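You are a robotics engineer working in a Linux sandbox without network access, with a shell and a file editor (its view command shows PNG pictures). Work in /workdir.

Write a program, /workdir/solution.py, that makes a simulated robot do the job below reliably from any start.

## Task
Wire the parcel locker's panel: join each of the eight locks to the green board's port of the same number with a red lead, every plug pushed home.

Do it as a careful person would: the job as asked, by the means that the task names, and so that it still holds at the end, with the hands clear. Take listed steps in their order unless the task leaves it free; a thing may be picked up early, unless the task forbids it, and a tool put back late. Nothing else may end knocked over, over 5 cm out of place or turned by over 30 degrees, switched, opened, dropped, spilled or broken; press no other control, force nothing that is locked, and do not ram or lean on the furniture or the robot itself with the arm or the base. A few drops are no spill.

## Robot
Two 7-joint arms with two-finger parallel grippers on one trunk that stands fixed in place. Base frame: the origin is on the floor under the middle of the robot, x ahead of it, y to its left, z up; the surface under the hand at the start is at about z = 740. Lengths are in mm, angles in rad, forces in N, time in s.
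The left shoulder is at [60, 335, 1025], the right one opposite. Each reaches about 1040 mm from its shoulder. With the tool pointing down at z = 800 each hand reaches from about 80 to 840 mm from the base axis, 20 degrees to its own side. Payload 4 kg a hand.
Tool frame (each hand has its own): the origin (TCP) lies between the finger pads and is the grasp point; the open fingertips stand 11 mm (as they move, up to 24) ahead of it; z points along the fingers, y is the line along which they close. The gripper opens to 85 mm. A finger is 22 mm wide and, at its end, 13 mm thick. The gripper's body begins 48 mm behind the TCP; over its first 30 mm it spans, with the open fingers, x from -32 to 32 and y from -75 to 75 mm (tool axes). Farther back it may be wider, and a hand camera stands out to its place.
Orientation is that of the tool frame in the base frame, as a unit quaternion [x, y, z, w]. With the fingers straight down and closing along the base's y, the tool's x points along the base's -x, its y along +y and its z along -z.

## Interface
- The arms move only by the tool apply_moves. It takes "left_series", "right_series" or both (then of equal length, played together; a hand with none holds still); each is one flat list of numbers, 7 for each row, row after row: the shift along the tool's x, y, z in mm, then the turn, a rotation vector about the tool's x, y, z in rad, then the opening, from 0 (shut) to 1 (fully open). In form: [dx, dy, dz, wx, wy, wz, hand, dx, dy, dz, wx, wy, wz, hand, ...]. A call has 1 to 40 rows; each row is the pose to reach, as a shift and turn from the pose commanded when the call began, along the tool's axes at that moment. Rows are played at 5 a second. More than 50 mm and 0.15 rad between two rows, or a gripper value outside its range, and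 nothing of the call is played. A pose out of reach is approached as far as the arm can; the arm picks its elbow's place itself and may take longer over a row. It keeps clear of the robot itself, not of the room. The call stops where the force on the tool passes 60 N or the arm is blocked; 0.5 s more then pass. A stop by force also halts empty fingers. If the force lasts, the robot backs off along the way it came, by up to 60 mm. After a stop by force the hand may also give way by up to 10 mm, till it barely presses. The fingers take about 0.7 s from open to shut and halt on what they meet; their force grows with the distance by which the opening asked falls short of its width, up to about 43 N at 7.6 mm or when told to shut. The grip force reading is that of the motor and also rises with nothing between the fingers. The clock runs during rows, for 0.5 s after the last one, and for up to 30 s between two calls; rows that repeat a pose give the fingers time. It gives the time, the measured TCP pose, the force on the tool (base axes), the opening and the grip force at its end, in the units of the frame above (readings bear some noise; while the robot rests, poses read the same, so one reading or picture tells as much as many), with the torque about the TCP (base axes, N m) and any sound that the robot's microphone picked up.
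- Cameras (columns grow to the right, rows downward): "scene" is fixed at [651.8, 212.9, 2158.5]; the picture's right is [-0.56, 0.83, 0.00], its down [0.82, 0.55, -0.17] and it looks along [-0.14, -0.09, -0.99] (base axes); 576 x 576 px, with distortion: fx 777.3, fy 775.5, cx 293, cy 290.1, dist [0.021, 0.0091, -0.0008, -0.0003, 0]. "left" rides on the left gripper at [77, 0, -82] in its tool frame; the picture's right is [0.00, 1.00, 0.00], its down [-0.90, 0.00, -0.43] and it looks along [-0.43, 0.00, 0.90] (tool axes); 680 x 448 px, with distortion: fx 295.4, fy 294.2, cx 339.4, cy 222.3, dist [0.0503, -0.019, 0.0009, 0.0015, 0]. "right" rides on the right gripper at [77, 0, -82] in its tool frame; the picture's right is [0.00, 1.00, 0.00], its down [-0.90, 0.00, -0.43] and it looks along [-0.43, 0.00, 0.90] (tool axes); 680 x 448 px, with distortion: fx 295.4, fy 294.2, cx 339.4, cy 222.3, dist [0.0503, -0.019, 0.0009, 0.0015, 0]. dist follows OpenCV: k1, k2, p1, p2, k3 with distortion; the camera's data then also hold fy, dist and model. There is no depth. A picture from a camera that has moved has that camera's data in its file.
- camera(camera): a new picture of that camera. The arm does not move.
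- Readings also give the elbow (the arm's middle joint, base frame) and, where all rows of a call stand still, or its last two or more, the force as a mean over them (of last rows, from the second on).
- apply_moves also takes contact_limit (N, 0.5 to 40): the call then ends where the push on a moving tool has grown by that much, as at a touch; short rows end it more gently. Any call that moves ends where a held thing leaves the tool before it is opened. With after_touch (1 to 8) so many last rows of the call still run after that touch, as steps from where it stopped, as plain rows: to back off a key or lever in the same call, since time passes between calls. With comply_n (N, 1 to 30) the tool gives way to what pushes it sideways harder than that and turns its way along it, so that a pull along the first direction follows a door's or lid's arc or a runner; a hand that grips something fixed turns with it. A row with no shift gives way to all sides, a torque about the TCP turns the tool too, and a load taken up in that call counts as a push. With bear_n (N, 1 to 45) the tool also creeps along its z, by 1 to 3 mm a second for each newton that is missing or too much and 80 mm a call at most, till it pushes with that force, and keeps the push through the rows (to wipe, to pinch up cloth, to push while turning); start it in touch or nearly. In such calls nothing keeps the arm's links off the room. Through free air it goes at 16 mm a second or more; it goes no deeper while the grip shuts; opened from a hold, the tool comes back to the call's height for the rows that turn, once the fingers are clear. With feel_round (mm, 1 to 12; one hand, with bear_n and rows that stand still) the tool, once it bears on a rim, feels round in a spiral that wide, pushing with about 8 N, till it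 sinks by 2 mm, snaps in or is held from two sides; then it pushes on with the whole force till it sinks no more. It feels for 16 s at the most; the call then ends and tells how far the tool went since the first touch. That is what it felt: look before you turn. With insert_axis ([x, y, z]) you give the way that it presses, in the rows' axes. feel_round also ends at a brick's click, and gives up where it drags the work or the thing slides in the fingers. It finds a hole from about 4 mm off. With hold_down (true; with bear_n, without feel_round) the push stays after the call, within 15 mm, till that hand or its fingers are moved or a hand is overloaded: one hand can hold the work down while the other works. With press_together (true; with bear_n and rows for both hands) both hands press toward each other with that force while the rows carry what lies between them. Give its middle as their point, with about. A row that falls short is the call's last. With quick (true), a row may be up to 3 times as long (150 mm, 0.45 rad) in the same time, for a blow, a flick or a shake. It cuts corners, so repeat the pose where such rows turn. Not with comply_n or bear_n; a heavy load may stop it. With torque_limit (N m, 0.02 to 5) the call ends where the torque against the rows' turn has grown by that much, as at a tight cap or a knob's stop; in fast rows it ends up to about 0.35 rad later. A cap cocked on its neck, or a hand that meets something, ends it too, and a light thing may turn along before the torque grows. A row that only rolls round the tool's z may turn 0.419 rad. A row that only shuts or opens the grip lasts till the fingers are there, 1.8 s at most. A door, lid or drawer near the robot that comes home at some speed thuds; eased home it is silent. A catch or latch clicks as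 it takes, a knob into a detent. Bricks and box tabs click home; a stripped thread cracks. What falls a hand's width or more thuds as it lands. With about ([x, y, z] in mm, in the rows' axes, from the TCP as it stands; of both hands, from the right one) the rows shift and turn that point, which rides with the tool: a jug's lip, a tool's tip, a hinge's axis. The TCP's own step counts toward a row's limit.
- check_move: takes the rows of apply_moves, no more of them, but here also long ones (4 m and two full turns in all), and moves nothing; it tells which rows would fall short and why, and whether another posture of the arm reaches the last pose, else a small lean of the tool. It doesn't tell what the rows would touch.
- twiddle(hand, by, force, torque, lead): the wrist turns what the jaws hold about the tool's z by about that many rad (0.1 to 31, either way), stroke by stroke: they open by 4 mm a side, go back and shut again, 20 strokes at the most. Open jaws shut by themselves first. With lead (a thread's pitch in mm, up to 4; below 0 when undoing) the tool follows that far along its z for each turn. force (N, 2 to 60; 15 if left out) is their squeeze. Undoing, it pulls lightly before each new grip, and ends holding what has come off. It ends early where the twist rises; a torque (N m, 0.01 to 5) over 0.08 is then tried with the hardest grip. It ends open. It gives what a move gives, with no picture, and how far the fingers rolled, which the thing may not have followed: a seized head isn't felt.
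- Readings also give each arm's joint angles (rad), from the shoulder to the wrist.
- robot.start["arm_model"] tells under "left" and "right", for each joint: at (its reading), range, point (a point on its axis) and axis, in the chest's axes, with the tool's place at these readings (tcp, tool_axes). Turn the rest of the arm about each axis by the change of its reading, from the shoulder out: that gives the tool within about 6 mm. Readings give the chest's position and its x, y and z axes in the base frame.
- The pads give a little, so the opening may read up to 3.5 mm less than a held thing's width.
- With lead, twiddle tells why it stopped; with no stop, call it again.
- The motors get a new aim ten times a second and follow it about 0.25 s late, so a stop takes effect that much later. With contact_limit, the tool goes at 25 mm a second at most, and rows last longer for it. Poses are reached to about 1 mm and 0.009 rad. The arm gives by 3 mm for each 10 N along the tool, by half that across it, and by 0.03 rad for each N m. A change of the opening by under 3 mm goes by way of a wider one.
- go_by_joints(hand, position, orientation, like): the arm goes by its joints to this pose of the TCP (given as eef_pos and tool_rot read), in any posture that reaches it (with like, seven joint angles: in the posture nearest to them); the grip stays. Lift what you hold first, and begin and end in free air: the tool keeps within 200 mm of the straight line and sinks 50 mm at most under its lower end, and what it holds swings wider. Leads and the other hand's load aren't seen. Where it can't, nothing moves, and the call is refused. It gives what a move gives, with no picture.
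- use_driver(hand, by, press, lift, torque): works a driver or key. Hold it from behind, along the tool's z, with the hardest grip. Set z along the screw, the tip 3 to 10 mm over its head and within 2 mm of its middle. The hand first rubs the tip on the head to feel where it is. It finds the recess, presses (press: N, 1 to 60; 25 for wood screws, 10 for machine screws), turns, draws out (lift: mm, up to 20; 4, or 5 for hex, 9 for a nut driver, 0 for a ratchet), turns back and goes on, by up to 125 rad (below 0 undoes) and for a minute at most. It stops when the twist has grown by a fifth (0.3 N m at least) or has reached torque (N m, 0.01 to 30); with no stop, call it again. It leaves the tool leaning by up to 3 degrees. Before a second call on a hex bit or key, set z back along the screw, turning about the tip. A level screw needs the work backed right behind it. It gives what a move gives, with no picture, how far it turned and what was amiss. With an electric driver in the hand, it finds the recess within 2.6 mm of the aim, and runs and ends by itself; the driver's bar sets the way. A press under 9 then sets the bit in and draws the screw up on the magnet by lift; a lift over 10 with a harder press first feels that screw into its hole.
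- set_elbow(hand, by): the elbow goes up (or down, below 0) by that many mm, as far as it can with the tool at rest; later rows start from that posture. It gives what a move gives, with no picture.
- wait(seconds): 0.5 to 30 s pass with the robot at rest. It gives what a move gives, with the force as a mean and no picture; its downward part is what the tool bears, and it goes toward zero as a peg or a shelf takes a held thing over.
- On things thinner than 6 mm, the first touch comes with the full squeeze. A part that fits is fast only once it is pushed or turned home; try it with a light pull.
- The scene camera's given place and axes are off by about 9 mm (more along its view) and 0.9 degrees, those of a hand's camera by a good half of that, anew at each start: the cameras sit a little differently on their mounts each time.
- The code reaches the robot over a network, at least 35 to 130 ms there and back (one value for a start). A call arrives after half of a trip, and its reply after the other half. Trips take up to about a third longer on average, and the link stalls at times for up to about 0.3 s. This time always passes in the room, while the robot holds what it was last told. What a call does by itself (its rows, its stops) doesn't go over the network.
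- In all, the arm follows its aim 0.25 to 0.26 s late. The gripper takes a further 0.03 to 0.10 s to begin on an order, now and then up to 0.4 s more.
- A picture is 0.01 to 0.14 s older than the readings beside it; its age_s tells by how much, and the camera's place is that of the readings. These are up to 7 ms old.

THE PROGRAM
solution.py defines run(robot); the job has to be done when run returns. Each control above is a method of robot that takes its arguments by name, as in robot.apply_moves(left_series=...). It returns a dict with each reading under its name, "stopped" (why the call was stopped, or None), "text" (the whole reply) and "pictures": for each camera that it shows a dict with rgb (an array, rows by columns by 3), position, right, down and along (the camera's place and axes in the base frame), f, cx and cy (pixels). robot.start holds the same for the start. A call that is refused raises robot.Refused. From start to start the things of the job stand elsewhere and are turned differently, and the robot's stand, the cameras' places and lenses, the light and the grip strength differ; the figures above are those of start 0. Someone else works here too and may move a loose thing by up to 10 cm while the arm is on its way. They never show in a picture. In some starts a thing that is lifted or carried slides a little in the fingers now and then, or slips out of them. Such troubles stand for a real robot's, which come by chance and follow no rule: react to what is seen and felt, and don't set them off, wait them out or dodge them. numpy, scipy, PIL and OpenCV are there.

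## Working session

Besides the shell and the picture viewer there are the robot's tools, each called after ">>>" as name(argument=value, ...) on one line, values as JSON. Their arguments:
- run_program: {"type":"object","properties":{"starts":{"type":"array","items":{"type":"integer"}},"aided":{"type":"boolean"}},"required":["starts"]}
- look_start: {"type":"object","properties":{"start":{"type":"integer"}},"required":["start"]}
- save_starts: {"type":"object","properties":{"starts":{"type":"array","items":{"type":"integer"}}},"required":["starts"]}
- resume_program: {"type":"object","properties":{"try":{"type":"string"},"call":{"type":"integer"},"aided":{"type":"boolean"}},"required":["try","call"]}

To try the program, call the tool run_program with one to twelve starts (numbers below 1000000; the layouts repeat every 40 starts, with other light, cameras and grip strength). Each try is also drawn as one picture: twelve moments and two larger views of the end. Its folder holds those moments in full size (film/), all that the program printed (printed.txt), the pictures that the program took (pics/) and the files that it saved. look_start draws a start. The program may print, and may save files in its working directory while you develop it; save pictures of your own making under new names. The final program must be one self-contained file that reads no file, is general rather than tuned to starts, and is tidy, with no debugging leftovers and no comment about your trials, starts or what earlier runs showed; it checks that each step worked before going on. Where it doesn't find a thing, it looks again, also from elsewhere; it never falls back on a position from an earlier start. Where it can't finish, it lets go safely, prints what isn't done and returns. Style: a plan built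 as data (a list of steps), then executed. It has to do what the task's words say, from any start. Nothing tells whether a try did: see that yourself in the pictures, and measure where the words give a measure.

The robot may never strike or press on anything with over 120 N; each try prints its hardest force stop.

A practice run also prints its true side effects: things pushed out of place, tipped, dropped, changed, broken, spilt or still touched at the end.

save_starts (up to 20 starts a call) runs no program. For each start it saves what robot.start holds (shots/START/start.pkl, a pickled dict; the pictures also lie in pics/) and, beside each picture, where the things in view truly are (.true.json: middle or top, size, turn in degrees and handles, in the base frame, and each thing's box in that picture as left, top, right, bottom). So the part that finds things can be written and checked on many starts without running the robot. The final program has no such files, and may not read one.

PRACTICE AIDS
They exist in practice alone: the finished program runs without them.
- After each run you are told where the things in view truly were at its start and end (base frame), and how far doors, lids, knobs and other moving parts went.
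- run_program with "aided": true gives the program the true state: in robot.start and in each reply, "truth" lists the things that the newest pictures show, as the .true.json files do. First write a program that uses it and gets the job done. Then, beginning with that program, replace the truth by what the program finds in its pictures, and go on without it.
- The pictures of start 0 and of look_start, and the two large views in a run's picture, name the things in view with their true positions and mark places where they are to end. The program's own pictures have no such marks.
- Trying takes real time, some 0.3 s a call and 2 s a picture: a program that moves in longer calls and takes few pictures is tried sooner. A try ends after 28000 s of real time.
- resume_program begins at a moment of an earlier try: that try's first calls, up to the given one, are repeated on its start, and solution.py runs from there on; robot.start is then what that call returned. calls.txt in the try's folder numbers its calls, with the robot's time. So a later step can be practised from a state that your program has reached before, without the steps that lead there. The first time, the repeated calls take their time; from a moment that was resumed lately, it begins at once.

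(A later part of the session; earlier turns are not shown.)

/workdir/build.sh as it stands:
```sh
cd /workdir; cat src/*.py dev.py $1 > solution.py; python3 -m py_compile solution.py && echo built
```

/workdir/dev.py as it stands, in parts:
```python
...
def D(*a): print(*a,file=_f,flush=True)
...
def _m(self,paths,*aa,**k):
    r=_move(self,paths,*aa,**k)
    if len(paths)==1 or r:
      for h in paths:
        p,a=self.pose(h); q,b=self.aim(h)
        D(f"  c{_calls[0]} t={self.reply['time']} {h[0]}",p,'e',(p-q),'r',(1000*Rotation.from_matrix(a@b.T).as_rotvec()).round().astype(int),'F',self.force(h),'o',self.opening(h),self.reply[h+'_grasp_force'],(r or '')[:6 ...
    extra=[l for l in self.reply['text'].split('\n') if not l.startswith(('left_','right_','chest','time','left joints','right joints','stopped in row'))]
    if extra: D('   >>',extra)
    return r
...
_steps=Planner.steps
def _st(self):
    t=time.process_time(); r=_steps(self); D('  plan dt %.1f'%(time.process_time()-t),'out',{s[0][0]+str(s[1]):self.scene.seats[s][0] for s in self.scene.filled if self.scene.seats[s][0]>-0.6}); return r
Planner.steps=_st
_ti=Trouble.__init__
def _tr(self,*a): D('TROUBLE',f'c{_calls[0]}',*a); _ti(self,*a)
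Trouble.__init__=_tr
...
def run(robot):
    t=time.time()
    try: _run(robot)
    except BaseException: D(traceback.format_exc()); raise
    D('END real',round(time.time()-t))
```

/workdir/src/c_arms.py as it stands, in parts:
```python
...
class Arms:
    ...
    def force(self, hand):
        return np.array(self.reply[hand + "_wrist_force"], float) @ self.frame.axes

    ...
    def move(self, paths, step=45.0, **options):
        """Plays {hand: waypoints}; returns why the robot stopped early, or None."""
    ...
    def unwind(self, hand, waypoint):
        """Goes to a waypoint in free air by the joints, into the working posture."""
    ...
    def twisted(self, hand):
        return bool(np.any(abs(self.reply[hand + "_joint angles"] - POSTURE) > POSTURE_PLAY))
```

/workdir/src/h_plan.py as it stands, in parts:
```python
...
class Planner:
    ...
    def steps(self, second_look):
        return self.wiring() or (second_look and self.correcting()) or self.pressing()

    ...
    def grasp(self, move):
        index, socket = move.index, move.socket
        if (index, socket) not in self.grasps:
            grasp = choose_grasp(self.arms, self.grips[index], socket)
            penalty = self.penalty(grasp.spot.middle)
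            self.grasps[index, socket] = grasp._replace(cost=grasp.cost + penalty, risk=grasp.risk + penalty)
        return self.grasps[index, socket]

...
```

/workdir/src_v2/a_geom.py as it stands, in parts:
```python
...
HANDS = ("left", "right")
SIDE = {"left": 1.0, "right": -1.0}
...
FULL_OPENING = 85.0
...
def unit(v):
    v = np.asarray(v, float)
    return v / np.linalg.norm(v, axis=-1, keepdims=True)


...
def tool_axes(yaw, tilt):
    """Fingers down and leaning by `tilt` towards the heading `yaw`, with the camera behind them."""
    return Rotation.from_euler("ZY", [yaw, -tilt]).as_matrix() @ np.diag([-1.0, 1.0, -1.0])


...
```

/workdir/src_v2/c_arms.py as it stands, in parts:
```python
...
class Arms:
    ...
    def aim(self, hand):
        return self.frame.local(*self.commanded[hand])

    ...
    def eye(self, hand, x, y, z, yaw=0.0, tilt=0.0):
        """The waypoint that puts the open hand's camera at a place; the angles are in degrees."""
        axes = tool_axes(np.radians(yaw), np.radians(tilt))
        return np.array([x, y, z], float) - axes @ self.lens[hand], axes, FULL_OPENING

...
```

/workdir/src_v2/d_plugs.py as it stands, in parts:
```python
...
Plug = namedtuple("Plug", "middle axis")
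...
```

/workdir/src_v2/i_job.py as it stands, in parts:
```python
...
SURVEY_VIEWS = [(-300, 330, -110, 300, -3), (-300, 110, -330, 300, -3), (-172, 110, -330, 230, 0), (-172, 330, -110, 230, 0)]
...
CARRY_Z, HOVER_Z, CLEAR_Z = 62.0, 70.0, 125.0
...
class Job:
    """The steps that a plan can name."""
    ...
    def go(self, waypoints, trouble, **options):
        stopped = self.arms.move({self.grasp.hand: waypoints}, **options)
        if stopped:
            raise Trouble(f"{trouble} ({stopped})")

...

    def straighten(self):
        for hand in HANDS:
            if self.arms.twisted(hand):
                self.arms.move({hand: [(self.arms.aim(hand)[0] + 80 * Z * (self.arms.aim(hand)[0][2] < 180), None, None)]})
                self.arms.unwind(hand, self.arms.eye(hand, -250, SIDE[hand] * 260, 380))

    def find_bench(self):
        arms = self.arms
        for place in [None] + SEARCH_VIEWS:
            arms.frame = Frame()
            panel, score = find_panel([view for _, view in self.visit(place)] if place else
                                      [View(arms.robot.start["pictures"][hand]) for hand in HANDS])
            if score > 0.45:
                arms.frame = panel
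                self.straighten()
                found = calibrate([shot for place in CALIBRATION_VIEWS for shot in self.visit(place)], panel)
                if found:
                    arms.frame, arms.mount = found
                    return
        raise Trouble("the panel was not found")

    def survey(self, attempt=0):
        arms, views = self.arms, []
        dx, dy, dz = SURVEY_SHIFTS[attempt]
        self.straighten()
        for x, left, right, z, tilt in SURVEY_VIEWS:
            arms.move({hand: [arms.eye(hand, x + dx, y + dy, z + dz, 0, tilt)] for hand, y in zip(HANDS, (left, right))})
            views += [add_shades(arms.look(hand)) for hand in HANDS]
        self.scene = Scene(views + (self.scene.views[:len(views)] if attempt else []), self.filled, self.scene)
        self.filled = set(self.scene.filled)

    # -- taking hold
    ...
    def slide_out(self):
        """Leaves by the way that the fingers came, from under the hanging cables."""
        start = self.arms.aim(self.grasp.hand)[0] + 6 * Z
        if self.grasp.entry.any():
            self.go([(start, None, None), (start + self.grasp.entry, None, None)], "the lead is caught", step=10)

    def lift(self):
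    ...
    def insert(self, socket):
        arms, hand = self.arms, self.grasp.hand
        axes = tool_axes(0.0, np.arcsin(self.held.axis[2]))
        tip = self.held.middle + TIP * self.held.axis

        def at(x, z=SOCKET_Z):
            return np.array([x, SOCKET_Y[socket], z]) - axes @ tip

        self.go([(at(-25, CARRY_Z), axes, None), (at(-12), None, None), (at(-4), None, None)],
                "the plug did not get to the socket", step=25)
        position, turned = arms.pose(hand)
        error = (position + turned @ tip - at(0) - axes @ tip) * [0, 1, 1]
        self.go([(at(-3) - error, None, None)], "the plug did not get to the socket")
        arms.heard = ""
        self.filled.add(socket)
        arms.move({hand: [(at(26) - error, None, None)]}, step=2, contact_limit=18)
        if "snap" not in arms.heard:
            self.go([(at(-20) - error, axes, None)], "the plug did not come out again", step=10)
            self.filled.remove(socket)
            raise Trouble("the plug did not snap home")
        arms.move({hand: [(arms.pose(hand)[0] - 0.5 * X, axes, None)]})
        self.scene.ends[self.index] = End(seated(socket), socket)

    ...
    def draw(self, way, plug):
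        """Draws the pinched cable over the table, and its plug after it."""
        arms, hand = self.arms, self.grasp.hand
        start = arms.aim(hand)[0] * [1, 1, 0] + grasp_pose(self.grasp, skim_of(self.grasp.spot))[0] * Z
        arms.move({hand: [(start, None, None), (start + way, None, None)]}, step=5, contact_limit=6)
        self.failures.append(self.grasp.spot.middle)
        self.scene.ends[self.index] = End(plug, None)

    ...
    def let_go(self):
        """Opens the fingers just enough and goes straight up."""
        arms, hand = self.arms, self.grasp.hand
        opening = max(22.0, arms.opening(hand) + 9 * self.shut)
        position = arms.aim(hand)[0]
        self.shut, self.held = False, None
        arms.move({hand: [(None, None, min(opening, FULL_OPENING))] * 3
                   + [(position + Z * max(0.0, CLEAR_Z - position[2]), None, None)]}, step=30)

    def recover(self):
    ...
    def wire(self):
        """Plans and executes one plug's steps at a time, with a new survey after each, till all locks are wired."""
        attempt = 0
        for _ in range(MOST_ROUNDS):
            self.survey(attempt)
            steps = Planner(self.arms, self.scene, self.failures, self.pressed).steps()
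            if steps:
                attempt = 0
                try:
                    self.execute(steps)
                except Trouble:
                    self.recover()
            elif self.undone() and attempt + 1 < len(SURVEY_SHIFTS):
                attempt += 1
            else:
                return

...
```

```bash
cd /workdir && cat src/b_panel.py src/d_plugs.py odd.py
```

```text
# ---------------------------------------------------------------- finding the panel

def face_pattern(y, z):
    """Rough brightness and greenness of the panel's face at a grid of places."""
    grey, green = np.full(y.shape, 0.15, np.float32), np.zeros(y.shape, np.float32)

    def box(middle, half, low, high):
        return (abs(y - middle) < half) & (z - SOCKET_Z > low) & (z - SOCKET_Z < high)

    board = box(0, 139, -27, 42)
    grey[board], green[board] = 0.25, 1.0
    for middle in PORT_Y.values():
        grey[box(middle, 5, 14, 29)], green[box(middle, 5, 14, 29)] = 0.6, 0.4
    for middle in LOCK_Y.values():
        grey[box(middle, 26.5, -27, 44)] = 0.6
        grey[box(middle, 22, 14, 40)] = 0.9
    for middle in SOCKET_Y.values():
        grey[box(middle, 9, -9, 9)], green[box(middle, 9, -9, 9)] = 0.15, 0.1
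    return np.dstack([grey, green])


def face_channels(view):
    rgb = cv2.GaussianBlur(view.rgb, (0, 0), 0.8)
    green = (rgb[..., 1] - rgb[..., 0]) / (rgb[..., 1] + rgb[..., 0] + 25)
    return np.dstack([np.log(rgb.mean(2) / 100 + 0.2), green, view.clear]).astype(np.float32)


def slide_pattern(view, channels, panel, pattern, step, reach):
    """Correlation of the picture with the face's pattern, for shifts up to `reach` along the panel."""
    y = -388 - reach + step * np.arange(pattern.shape[1] + 2 * int(reach / step))
    values = view.sample(panel.to_base(0.0, *np.meshgrid(y, np.arange(12, 78, step))), channels)
    seen = (values[..., 2] > 0.99).astype(np.float32)
    ones = np.ones(pattern.shape[:2], np.float32)
    size = fft.next_fast_len(len(y), True)

    def total(a, b):
        spectrum = (fft.rfft(a, size) * np.conj(fft.rfft(b, size))).sum(0)
        return fft.irfft(spectrum, size)[:a.shape[1] - b.shape[1] + 1].astype(float)

    count = np.maximum(total(seen, ones), 1.0)
    score = 0.0
    for c in range(2):
        a, b = values[..., c] * seen, pattern[..., c]
        sum_a, sum_b = total(a, ones), total(seen, b)
        spread = (total(a * a, ones) - sum_a ** 2 / count) * (total(seen, b * b) - sum_b ** 2 / count)
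        score = score + 0.5 * (total(a, b) - sum_a * sum_b / count) / np.sqrt(np.maximum(spread, 1.0))
    return score * np.minimum(1.0, count / (0.35 * ones.size))


def search_panel(views, around, depths, yaws, step, reach):
    """The best-fitting panel among those shifted and turned from `around`, with its score."""
    pattern = face_pattern(*np.meshgrid(np.arange(-388, 388, step), np.arange(12, 78, step)))
    pattern = cv2.GaussianBlur(pattern, (0, 0), 0.7)
    channels = [face_channels(view) for view in views]
    best = (around, -1.0)
    for yaw in yaws:
        for depth in depths:
            panel = around.shifted(depth, 0.0, yaw)
            score = np.mean([slide_pattern(v, c, panel, pattern, step, reach) for v, c in zip(views, channels)], 0)
            if score.max() > best[1]:
                best = (panel.shifted(0.0, score.argmax() * step - reach), score.max())
    return best


def find_panel(views):
    """The bench frame, searched over the whole table ahead, and how well the panel's face fits there."""
    ahead = Frame(650.0, 0.0, TABLE_Z)
    panel, _ = search_panel(views, ahead, np.arange(-240, 241, 12), np.radians(np.arange(-18, 19, 2)), 6.0, 300)
    return search_panel(views, panel, np.arange(-12, 13, 3), np.radians(np.arange(-2, 2.1, 0.5)), 3.0, 15)


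def find_ring(view, image, panel, y, reach):
    """Pixel of the bright ring of the socket near y, or None. A wide search also asks for its dark square."""
    step, half = 0.25, (12.0 if reach > 4 else 6.0)
    dy, dz = np.meshgrid(*2 * [np.arange(-half, half + step / 2, step)])
    model = np.exp(-0.5 * ((np.hypot(dy, dz) - RING_RADIUS) / 0.7) ** 2) + 0.6 * (np.maximum(abs(dy), abs(dz)) > 9)
    dy, dz = np.meshgrid(*2 * [np.arange(-half - reach, half + reach + step / 2, step)])
    points = panel.to_base(0.0, y + dy, SOCKET_Z + dz)
    if view.sample(points[::8, ::8], view.clear).min() < 0.99:
        return None
    score = cv2.matchTemplate(view.sample(points, image, cubic=True), model.astype(np.float32), cv2.TM_CCOEFF_NORMED)
    row, col = np.unravel_index(np.argmax(score), score.shape)
    if score[row, col] < 0.55 or not (0 < row < len(score) - 1 and 0 < col < len(score) - 1):
        return None

    def peak(a, b, c):
        return 0.5 * (a - c) / (a - 2 * b + c)

    dy = (col + peak(*score[row, col - 1:col + 2])) * step - reach
    dz = (row + peak(*score[row - 1:row + 2, col])) * step - reach
    return view.project(panel.to_base(0.0, y + dy, SOCKET_Z + dz))


def find_rings(view, panel, reach):
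    """[(y, pixel)] of the sockets that the picture shows large enough."""
    image, found = np.log(view.rgb[..., 1] + 15), []
    for y in SOCKET_Y.values():
        corners = view.project(panel.to_base(0.0, y + np.array([0, 1, 0]), SOCKET_Z + np.array([0, 0, 1])))
        if np.linalg.svd(corners[1:] - corners[0])[1].min() > 0.6:
            pixel = find_ring(view, image, panel, y, reach)
            if pixel is not None:
                found.append((y, pixel))
    return found


def fit_mounts(sightings, panel):
    """Panel, both cameras' mounts and the median miss, from rings seen at many turns: [(hand, view, rings)]."""
    def unpack(x):
        return Frame(*x[:4]), {"left": x[4:10], "right": x[10:16]}

    def misses(x):
        model, mounts = unpack(x)
        out = []
        for hand, view, rings in sightings:
            view.set_mount(mounts[hand])
            sockets = model.to_base(0.0, [y for y, _ in rings], SOCKET_Z)
            out.append((view.project(sockets) - [pixel for _, pixel in rings]).ravel())
        return np.concatenate(out)

    weak = np.tile([5.0] * 3 + [0.01] * 3, 2)
    fit = optimize.least_squares(lambda x: np.r_[misses(x), x[4:] * weak, 0.3 * (x[2] - TABLE_Z)],
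                                 np.r_[panel.values, np.zeros(12)],
                                 loss="soft_l1", f_scale=0.3, x_scale=np.r_[1, 1, 1, 0.005, 0.025 / weak])
    return (*unpack(fit.x), float(np.median(abs(misses(fit.x)))))


def calibrate(shots, panel):
    """The exact bench frame and the cameras' mounts from [(hand, view)], or None if these don't settle them."""
    for reach in (10.0, 5.0, 2.0):
        sightings = []
        for hand, view in shots:
            near = search_panel([view], panel, np.arange(-21, 22, 3), [0.0], 3.0, 15)[0] if reach > 5 else panel
            rings = find_rings(view, near, reach)
            if rings:
                sightings.append((hand, view, rings))
        if not sightings:
            return None
        panel, mounts, miss = fit_mounts(sightings, panel)
        for hand, view in shots:
            view.set_mount(mounts[hand])
    enough = all(sum(len(rings) > 1 for h, _, rings in sightings if h == hand) >= 3 for hand in HANDS)
    return (panel, mounts) if enough and miss < 0.35 else None


# ---------------------------------------------------------------- finding plugs

Plug = namedtuple("Plug", "middle axis")
CELL = 2.0
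GRID_X, GRID_Y = np.arange(-440.0, 1.0, CELL), np.arange(-560.0, 561.0, CELL)
SEATED_X = -14.0
OUTLINE_S, OUTLINE_T = np.meshgrid(np.arange(-33.0, 30.0, 0.9), np.arange(-9.9, 10.0, 0.9))


def seated(socket):
    return Plug(np.array([SEATED_X, SOCKET_Y[socket], SOCKET_Z]), X)


def add_shades(view):
    """Gives the view `shades`: how red and how grey each pixel is against the green mat, and whether it is seen."""
    rgb = view.rgb + 4
    values = view.sample(box_corners(np.arange(-290, -15, 6), np.arange(-420, 421, 6), [0])[None],
                         np.dstack([rgb, view.clear]))[0]
    values = values[values[:, 3] > 0.99, :3]
    if len(values) == 0:
        values = rgb.reshape(-1, 3)
    rgb = rgb / np.median(values[values[:, 1] >= np.median(values[:, 1])], 0).astype(np.float32)
    red = np.clip((rgb[..., 0] - 1.3 * rgb[..., 1] - 0.06) / 0.6, 0, 1)
    soft = cv2.GaussianBlur(rgb, (0, 0), 0.6)
    tint = np.log(np.minimum(soft[..., 0], soft[..., 2]) / soft[..., 1])
    grey = np.clip((tint - 0.025) / 0.07, 0, 1)
    grey = np.maximum(grey, np.clip((0.72 - rgb[..., 1]) / 0.3, 0, 1) * np.clip(2 * cv2.GaussianBlur(grey, (0, 0), 1.0), 0, 1))
    grey *= np.clip(1 - 2 * red, 0, 1)
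    view.shades = (np.dstack([red, grey, np.ones_like(red)]) * view.clear[..., None]).astype(np.float32)
    return view


def facing(view, plug):
    """A grid on the plane through the plug's axis that faces the camera, and the slant of the view to it."""
    ray = unit(plug.middle - view.position)
    along = float(np.clip(ray @ plug.axis, -0.9, 0.9))
    across = unit(np.cross(ray, plug.axis))
    points = plug.middle + OUTLINE_S[..., None] * plug.axis + OUTLINE_T[..., None] * across
    return points, abs(along) / np.sqrt(1 - along ** 2)


def outline(slant):
    """How a plug and the start of its cable cover that grid, and how far each place is outside the plug."""
    s, t = OUTLINE_S, abs(OUTLINE_T)

    def outside(first, last, radius):
        bulge = slant * np.sqrt(np.maximum(radius ** 2 - t ** 2, 0))
        return np.maximum(t - radius, np.maximum(first - bulge - s, s - last - bulge) / np.hypot(1, slant))

    gap = np.minimum.reduce([outside(-BODY, BODY, 5.9), outside(TAIL, -BODY, 2.9), outside(BODY, TIP - 1.5, 2.4)])
    body = np.clip(0.5 - gap / 2.0, 0, 1)
    return body, np.clip(0.5 - (t - 2.0) / 2.0, 0, 1) * (s < -BODY) * (1 - body), gap


def plug_misses(views, plug, models):
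    """How the pictures differ from a plug at this pose. Red in front of the plug hides it and counts little."""
    out = []
    for view, (body, cable, gap) in zip(views, models):
        red, grey, seen = np.moveaxis(view.sample(facing(view, plug)[0], view.shades), -1, 0)
        sharp = min(1.0, 230 / np.linalg.norm(plug.middle - view.position)) ** 2
        out.append(sharp * (grey - body * (seen - 0.8 * red)) * (gap < 3.5))
        out.append(sharp * 0.7 * (red - seen) * cable * (OUTLINE_S > -30))
    return np.ravel(out)


def fit_plug(views, plug, hold=(0.0, 0.0, 0.4, 0.0, 0.4), rounds=6):
    """The pose near `plug` that fits the pictures best; `hold` ties x, y, z, yaw and pitch to the guess."""
    def pose(x):
        return Plug(x[:3], direction(x[3], x[4]))

    steps, hold = np.array([0.5, 0.5, 0.5, 0.025, 0.025]), np.array(hold)
    first = np.r_[plug.middle, np.arctan2(plug.axis[1], plug.axis[0]), np.arcsin(plug.axis[2])]
    x = first
    for _ in range(rounds):
        models = [outline(facing(view, pose(x))[1]) for view in views]
        misses = plug_misses(views, pose(x), models)
        slopes = np.stack([plug_misses(views, pose(x + d), models) - plug_misses(views, pose(x - d), models)
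                           for d in np.diag(steps)], 1) / 2
        change = np.linalg.solve(slopes.T @ slopes + np.diag(hold + 0.3), slopes.T @ misses + hold * (x - first) / steps)
        x = x - steps * np.clip(1.4 * change, -4, 4)
        if abs(change).max() < 0.15:
            break
    return pose(x)


def plug_score(views, plug):
    """Near 1 where every picture that sees the place shows a plug there, with its red cable behind it."""
    parts, weights = [], []
    for view in views:
        points, slant = facing(view, plug)
        body, cable, gap = outline(slant)
        red, grey, seen = np.moveaxis(view.sample(points, view.shades), -1, 0)
        core, rim, start = gap < -1.0, (gap > 1.5) & (gap < 4) & (OUTLINE_S > TAIL), cable > 0.7
        weight = np.mean((seen - 0.8 * red)[core])
        if weight > 0.15:
            filled = grey[core].mean() / weight
            rooted = (red[start].sum() + 0.5 * (1 - seen[start]).sum()) / max(start.sum(), 1)
            parts.append(filled * (0.6 + 0.4 * min(1.0, 1.3 * rooted)) - 0.6 * grey[rim].mean())
            weights.append(weight)
    return np.dot(parts, weights) / (np.sum(weights) + 0.15) if parts else 0.0


def showing(views, point):
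    return [view for view in views if view.sample(point + np.outer([-1, 0, 1], 12 * X)[None], view.clear).max() > 0.9]


def crossed(view, plug):
    """Whether a cable lies between the camera and this plug."""
    points = plug.middle + np.arange(-BODY, TIP - 3)[:, None] * plug.axis
    rgb = view.sample(points[None], cv2.GaussianBlur(view.rgb, (0, 0), 1.5))[0] + 6
    redness = rgb[:, 0] / rgb[:, 1]
    return redness.max() > 1.3 * min(np.percentile(redness, 20), 1.2)


def covered(view, plugs):
    """The pixels that these plugs cover."""
    mask = np.zeros(view.clear.shape, np.uint8)
    for plug in plugs:
        points, slant = facing(view, plug)
        cv2.fillConvexPoly(mask, cv2.convexHull(view.project(points[outline(slant)[2] < 0.3]).round().astype(np.int32)), 1)
    return mask


def blot_out(view, plugs):
    """Marks the pixels of known plugs as hardly seen, so that they explain no other plug."""
    red, grey, seen = np.moveaxis(view.shades, -1, 0)
    mask = covered(view, plugs) > 0
    view.shades = np.dstack([red, grey * ~mask, np.where(mask, np.minimum(seen, 0.3 + red), seen)])


def plug_guesses(views, z):
    """[(score, plug)] where the pictures, laid on the level z, look like a level plug."""
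    red, grey, seen = np.moveaxis(sum(view.level(view.shades, GRID_X, GRID_Y, z) for view in views), -1, 0)
    filled = grey / (seen - 0.7 * red + 0.15)
    red, grey = red / (seen + 0.15), grey / (seen + 0.15)
    places = np.argwhere((cv2.blur(filled, (5, 5)) > 0.45) & (cv2.blur(grey, (21, 21)) < 0.6))
    if len(places) == 0:
        return []
    yaws = np.arange(0, 2 * np.pi, np.pi / 18)

    def mean(image, along, across):
        spots = box_corners(along, across, [0])
        shifts = (Rotation.from_euler("z", yaws[:, None]).as_matrix() @ spots.T)[:, :2] / CELL
        cells = places[:, None, :, None] + shifts.round().astype(int)
        return image[cells[:, :, 0].clip(0, len(GRID_X) - 1), cells[:, :, 1].clip(0, len(GRID_Y) - 1)].mean(-1)

    flanks = [mean(grey, [-16, -8, 0, 8, 16], [side]) for side in (-9, 9)]
    score = (0.6 * mean(filled, [-12, -6, 0, 6, 12], [-3.5, 0, 3.5]) + 0.15 * mean(filled, [-19, -16, 17, 20], [0])
             + 0.3 * mean(red, [-25, -28, -31], [0]) - 0.3 * np.minimum(*flanks) - 0.15 * np.maximum(*flanks)
             - 0.15 * mean(grey, [-19, 19], [-6, 6]))
    guesses = []
    for k in np.argsort(-score.max(1)):
        middle = np.array([GRID_X[places[k, 0]], GRID_Y[places[k, 1]], z])
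        if score[k].max() < 0.42 or len(guesses) > 40:
            break
        if all(np.linalg.norm(middle - other.middle) > 8 for _, other in guesses):
            guesses.append((score[k].max(), Plug(middle, direction(yaws[score[k].argmax()]))))
    return guesses


def find_plugs(views, filled):
    """[(score, plug)] of the loose plugs, best first; `filled` names the sockets that hold one."""
    kept = [view.shades for view in views]
    for view in views:
        blot_out(view, [seated(socket) for socket in filled])
    found = []
    for levels, least in (((6,), 0.7), ((6, 11), 0.5), ((6, 11, 17, 24, 32, 40, 48), 0.45)):
        guesses = sorted((g for z in levels for g in plug_guesses(views, z)), key=lambda g: -g[0])
        for _, guess in guesses[:40]:
            near = showing(views, guess.middle)
            if len(found) >= len(SOCKET_Y) - len(filled) or plug_score(near, guess) < least - 0.25:
                continue
            plug = fit_plug(near, guess)
            score = plug_score(near, plug)
            if score > least and plug.middle[2] > 2 and all(np.linalg.norm(plug.middle - p.middle) > 9 for _, p in found):
                found.append((score, plug))
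                for view in near:
                    blot_out(view, [plug])
        if len(found) >= len(SOCKET_Y) - len(filled):
            break
    for view, shades in zip(views, kept):
        view.shades = shades
    return [plug for _, plug in found]
import sys,re,glob
# one line per unusual round
for run in sys.argv[1:]:
  for d in sorted(glob.glob('/workdir/runs/'+run),key=lambda d:int(d.split('start')[-1])):
    rounds=[]; cur=None; end=''
    for l in open(d+'/dev.txt',errors='ignore'):
        l=l.rstrip()
        if l.startswith('SCENE'):
            t=l.split(); cur=dict(k=int(t[1]),s='',odd=False); rounds.append(cur)
            if t[6]!='16': cur['s']+=' n=%s'%t[6]; cur['odd']=True
            m=re.search(r'FILLDIFF (\{.*?\})',l)
            if m: cur['s']+=' FD'+re.sub(r"[ '()]|ock|ort",'',m.group(1)); cur['odd']=True
            for a,c,g in re.findall(r'(\S+-\S+) (\d+)/(\d+)',l):
                if int(c)>45 or int(g)<5: cur['s']+=' %s:%s/%s'%(re.sub(r'\(.*?\)','',a),c,g); cur['odd']|=int(g)<5
        elif cur is None: continue
        elif l.startswith('TAKE'):
            m=re.search(r'(CABLE)? ?\[(.*?)\] hd (\S+).*risk (\S+) (\w) yaw (\S+)',l)
            cur['s']+=' %s(%s|%s) r%s %s'%('cable' if m.group(1) else '',','.join('%.0f'%float(a) for a in m.group(2).split()),m.group(3),m.group(4),m.group(5))
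            cur['odd']|=bool(m.group(1)) or float(m.group(4))>7
        elif l.startswith('INSERT'): cur['s']+='>'+l[9].upper()+l[16]
        elif l.startswith('TROUBLE'): cur['s']+=' !'+' '.join(l.split()[2:])[:44]; cur['odd']=True
        elif l.startswith(('PRESS','UNPLUG')): cur['s']+=' '+re.sub(r"[ '(),]",'',l); cur['odd']=True
        elif l.startswith('Traceback'): end+=' CRASH'
        elif l.startswith('END'): end+=' '+l
    try: pr=open(d+'/printed.txt').read().strip().split('\n')[-1][:60]
    except Exception: pr=''
    print('==',d.split('/')[-1],len(rounds),'scenes',end,pr)
    n=0
    for r in rounds:
        if r['odd']:
            n+=1
            if n>12: print('   ...'); break
            print('  S%d%s'%(r['k'],r['s'][:170]))
            if 'out of reac' in r['s']: break
```

```bash
cd /workdir && grep -h TROUBLE runs/009_start*/dev.txt | cut -d' ' -f3- | cut -c1-60 | sort | uniq -c | sort -rn; grep -c INSERT runs/009_start*/dev.txt | tr '\n' ' '; for d in runs/009_start*; do grep -B7 "did not snap" $d/dev.txt | grep -E "INSERT|TROUBLE|c[0-9]+ t=" | cut -c1-170 | head -16; done | head -70
```

```text
    169 the hand did not get over the lead (out of reach)
     24 the plug did not get to the socket (out of reach)
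      5 the way down is blocked (out of reach)
      5 a finger landed on something
      4 the plug is held too high to be put in
      3 another cable lies over the plug
      2 the plug did not snap home
      2 the fingers did not get the plug alone
      1 the way to the lead is blocked (out of reach)
      1 the plug is not where it was seen
runs/009_start0/dev.txt:16 runs/009_start1/dev.txt:21 runs/009_start10/dev.txt:17 runs/009_start2/dev.txt:17 runs/009_start22/dev.txt:19 runs/009_start3/dev.txt:16 runs/009_start4/dev.txt:16 runs/009_start5/dev.txt:15 runs/009_start6/dev.txt:17 runs/009_start7/dev.txt:16 runs/009_start8/dev.txt:18 runs/009_start9/dev.txt:25   c158 t=244.4 l [-65.4  85.1  80.7] e [-2.3 -0.1  0. ] r [ -7 -13   1] F [ 0.5 -0.8 -0.4] o 13.1 38.8 
INSERT ('port', 5) [-6.  0. 19.] [-95.6   0.   29.2]
  c160 t=247.1 l [-40.7 -16.3  51.9] e [-1.9  0.7 -0.5] r [ -3 -15  -4] F [0.  0.  0.3] o 13.1 39.0 
  c161 t=247.8 l [-39.1 -17.   52. ] e [-1.3  0.5 -0.4] r [ -1 -15  -4] F [-0.9 -0.3 -0.5] o 13.1 39.1 
  c162 t=250.4 l [-32.1 -16.6  50. ] e [0. 0. 0.] r [0 0 0] F [ 1.5  0.2 -2.7] o 13.1 38.9 stopped in row 10 (left hand): the force on the tool changed q [ 0.2  1.2 -0.7 
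  c163 t=251.7 l [-54.1 -18.3  53.3] e [ 0.7 -0.8  0.9] r [  2 -17   1] F [0.9 0.4 0.3] o 13.1 38.6 
TROUBLE c163 the plug did not snap home
  c687 t=1139.6 r [ -59.1 -143.1   82. ] e [ 0.9  2.1 -0.8] r [ 2 -2 -2] F [0.2 0.1 0.5] o 12.9 32.9 
INSERT ('lock', 6) [-6.4 -0.  23.2] [-96.6  -0.   25.9]
  c689 t=1141.8 r [ -50.9 -235.3   58.5] e [-11.3   1.7   1.7] r [  9  21 -10] F [-24.3   1.3  10.9] o 12.9 32.3 
  c690 t=1142.7 r [ -50.7 -235.4   57.1] e [-12.1   3.    1.2] r [13 21 -8] F [-25.2   1.9   9.4] o 12.9 32.6 
  c691 t=1146.6 r [ -15.6 -237.6   58.1] e [-6.   0.9  2.2] r [ 8 13 -4] F [-14.1   0.    6.3] o 12.9 33.3 
  c692 t=1148.3 r [ -55.8 -236.2   55. ] e [-0.2  2.3 -0.9] r [ 7 -3 -6] F [ 1.7 -0.4  1.1] o 12.9 33.0 
TROUBLE c692 the plug did not snap home
```

```bash
cd /workdir && python3 - <<'EOF'
import re
p='src/i_job.py'; s=open(p).read()
def rep(a,b):
    global s
    assert s.count(a)==1,a
    s=s.replace(a,b)
rep('''    def straighten(self):
        for hand in HANDS:
            if self.arms.twisted(hand):
                self.arms.move({hand: [(self.arms.aim(hand)[0] + 80 * Z * (self.arms.aim(hand)[0][2] < 180), None, None)]})
                self.arms.unwind(hand, self.arms.eye(hand, -250, SIDE[hand] * 260, 380))
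''','''    def straighten(self):
        """Brings the raised arms into the working posture; tells whether one of them had to move."""
        arms = self.arms
        return any([arms.unwind(hand, arms.eye(hand, -250, SIDE[hand] * 260, 380)) for hand in HANDS if arms.twisted(hand)])
''')
rep('''        self.straighten()
        for x, left, right, z, tilt in SURVEY_VIEWS:
            arms.move({hand: [arms.eye(hand, x + dx, y + dy, z + dz, 0, tilt)] for hand, y in zip(HANDS, (left, right))})
''','''        for x, left, right, z, tilt in SURVEY_VIEWS:
            paths = {hand: [arms.eye(hand, x + dx, y + dy, z + dz, 0, tilt)] for hand, y in zip(HANDS, (left, right))}
            arms.move(paths)
            if not views and self.straighten():
                arms.move(paths)
''')
rep('''            self.go([(start, None, None), (start + self.grasp.entry, None, None)], "the lead is caught", step=10)
''','''            self.arms.move({self.grasp.hand: [(start, None, None), (start + self.grasp.entry, None, None)]}, step=5, contact_limit=5)
''')
rep('''        if "snap" not in arms.heard:
            self.go([(at(-20) - error''','''        if "snap" not in arms.heard:
            self.go([(at(-3) - error, axes, None)], "the plug did not come out again", step=10)
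            arms.move({hand: [(None, None, None)]}, bear_n=18, feel_round=6, insert_axis=axes[0].tolist())
        if "snap" not in arms.heard:
            self.go([(at(-20) - error''')
rep('''        arms.move({hand: [(start, None, None), (start + way, None, None)]}, step=5, contact_limit=6)
''','''        arms.move({hand: [(start, None, None), (start + way, None, None)]}, step=5,
                  contact_limit=max(2.0, 5.5 - np.linalg.norm(arms.force(hand))))
''')
rep('''        """Opens the fingers just enough and goes straight up."""
        arms, hand = self.arms, self.grasp.hand
        opening = max(22.0, arms.opening(hand) + 9 * self.shut)
        position = arms.aim(hand)[0]
        self.shut, self.held = False, None
        arms.move({hand: [(None, None, min(opening, FULL_OPENING))] * 3
                   + [(position + Z * max(0.0, CLEAR_Z - position[2]), None, None)]}, step=30)
''','''        """Opens the fingers just enough and goes up, giving way to a cable that clings to them."""
        arms, hand = self.arms, self.grasp.hand
        opening = max(22.0, arms.opening(hand) + 9 * self.shut)
        front = max(arms.aim(hand)[0][0], -50.0)
        self.shut, self.held = False, None
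        arms.move({hand: [(None, None, min(opening, FULL_OPENING))] * 3})
        for guard in 4 * [{"contact_limit": 3}] + [{}]:
            position = arms.aim(hand)[0]
            if not arms.move({hand: [(position + Z * max(0.0, CLEAR_Z - position[2]), None, None)]}, step=5, **guard):
                return
            aside = arms.aim(hand)[0] + 20 * unit(arms.force(hand) * [1, 1, 0] + X)
            arms.move({hand: [(np.minimum(aside, [front, np.inf, np.inf]), None, None)]}, step=10)
''')
rep(".steps()",".steps(attempt > 0)")
open(p,'w').write(s)
p='dev.py'; s=open(p).read()
rep("def _st(self):\n    t=time.process_time(); r=_steps(self);","def _st(self,*a):\n    t=time.process_time(); r=_steps(self,*a);")
rep("def _tr(self,*a): D('TROUBLE',f'c{_calls[0]}',*a); _ti(self,*a)","""class _Abort(BaseException): pass
_nt=[0]
def _tr(self,*a):
    D('TROUBLE',f'c{_calls[0]}',*a); _ti(self,*a); _nt[0]+=1
    if _nt[0]>12: raise _Abort()
MOST_ROUNDS=42""")
rep("    except BaseException: D(traceback","    except _Abort: D('ABORT'); print('aborted')\n    except BaseException: D(traceback")
rep("    if len(paths)==1 or r:","    if len(paths)==2 and _ns[0] in (0,5): D('   q',*[np.round(self.reply[h+'_joint angles']-POSTURE,1) for h in HANDS])\n    if len(paths)==1 or r:")
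open(p,'w').write(s)
EOF
cat > x_off.py <<'EOF'

MOST_ROUNDS=6
_offs=[(0,0,3.5),(0,0,-3.5),(0,3.5,0),(0,-3,3),(0,0,6),(0,2,-2)]
_ins=Job.insert
def _i2(self,socket):
    o=np.array(_offs.pop(0)); D('OFFSET',o)
    self.held=Plug(self.held.middle-o@tool_axes(0.0,np.arcsin(self.held.axis[2])),self.held.axis)
    return _ins(self,socket)
Job.insert=_i2
EOF
sh build.sh x_off.py
```

```text
built
```

>>> run_program(starts=[3])

```text
start 3: the program ran to its end; ended at 339 s after 175 calls; force stops 0; side effects: none; picture: runs/012_start3/film.png
truly, at the start (base frame, mm): lock lead middle [447.0, 383.0, 743.0]; barrel plug middle [564.0, 396.0, 746.0], turned -95.0 degrees; barrel plug middle [560.0, 349.0, 746.0], turned -95.0 degrees; lock lead middle [399.0, 204.0, 743.0]; barrel plug middle [497.0, 270.0, 746.0], turned -67.0 degrees; barrel plug middle [515.0, 227.0, 746.0], turned -67.0 degrees; lock lead middle [489.0, 203.0, 748.0]; barrel plug middle [603.0, 183.0, 746.0], turned -112.0 degrees; barrel plug middle [586.0, 139.0, 746.0], turned -111.0 degrees; lock lead middle [433.0, 57.0, 744.0]; barrel plug middle [552.0, 90.0, 746.0], turned -83.0 degrees; barrel plug middle [544.0, 41.0, 746.0], turned -85.0 degrees; lock lead middle [483.0, 26.0, 743.0]; barrel plug middle [599.0, 3.0, 746.0], turned -114.0 degrees; barrel plug middle [579.0, -41.0, 746.0], turned -110.0 degrees; lock lead middle [455.0, -161.0, 744.0]
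truly, at the end (base frame, mm): lock lead middle [447.0, 383.0, 743.0]; barrel plug middle [564.0, 396.0, 746.0], turned -95.0 degrees; barrel plug middle [560.0, 349.0, 746.0], turned -95.0 degrees; lock lead middle [399.0, 204.0, 743.0]; barrel plug middle [497.0, 270.0, 746.0], turned -67.0 degrees; barrel plug middle [515.0, 227.0, 747.0], turned -67.0 degrees; lock lead middle [489.0, 203.0, 748.0]; barrel plug middle [603.0, 183.0, 747.0], turned -111.0 degrees; barrel plug middle [586.0, 139.0, 747.0], turned -112.0 degrees; lock lead middle [529.0, 197.0, 756.0]; barrel plug middle [666.0, 267.0, 776.0], turned -90.0 degrees; barrel plug middle [560.0, 39.0, 747.0], turned -153.0 degrees; lock lead middle [558.0, -64.0, 759.0]; barrel plug middle [667.0, 13.0, 776.0], turned -90.0 degrees; barrel plug middle [667.0, -145.0, 776.0], turned -90.0 degrees; lock lead middle [563.0, -117.0, 757.0]
Not wired: locks [1, 2, 3, 4, 7, 8].
```

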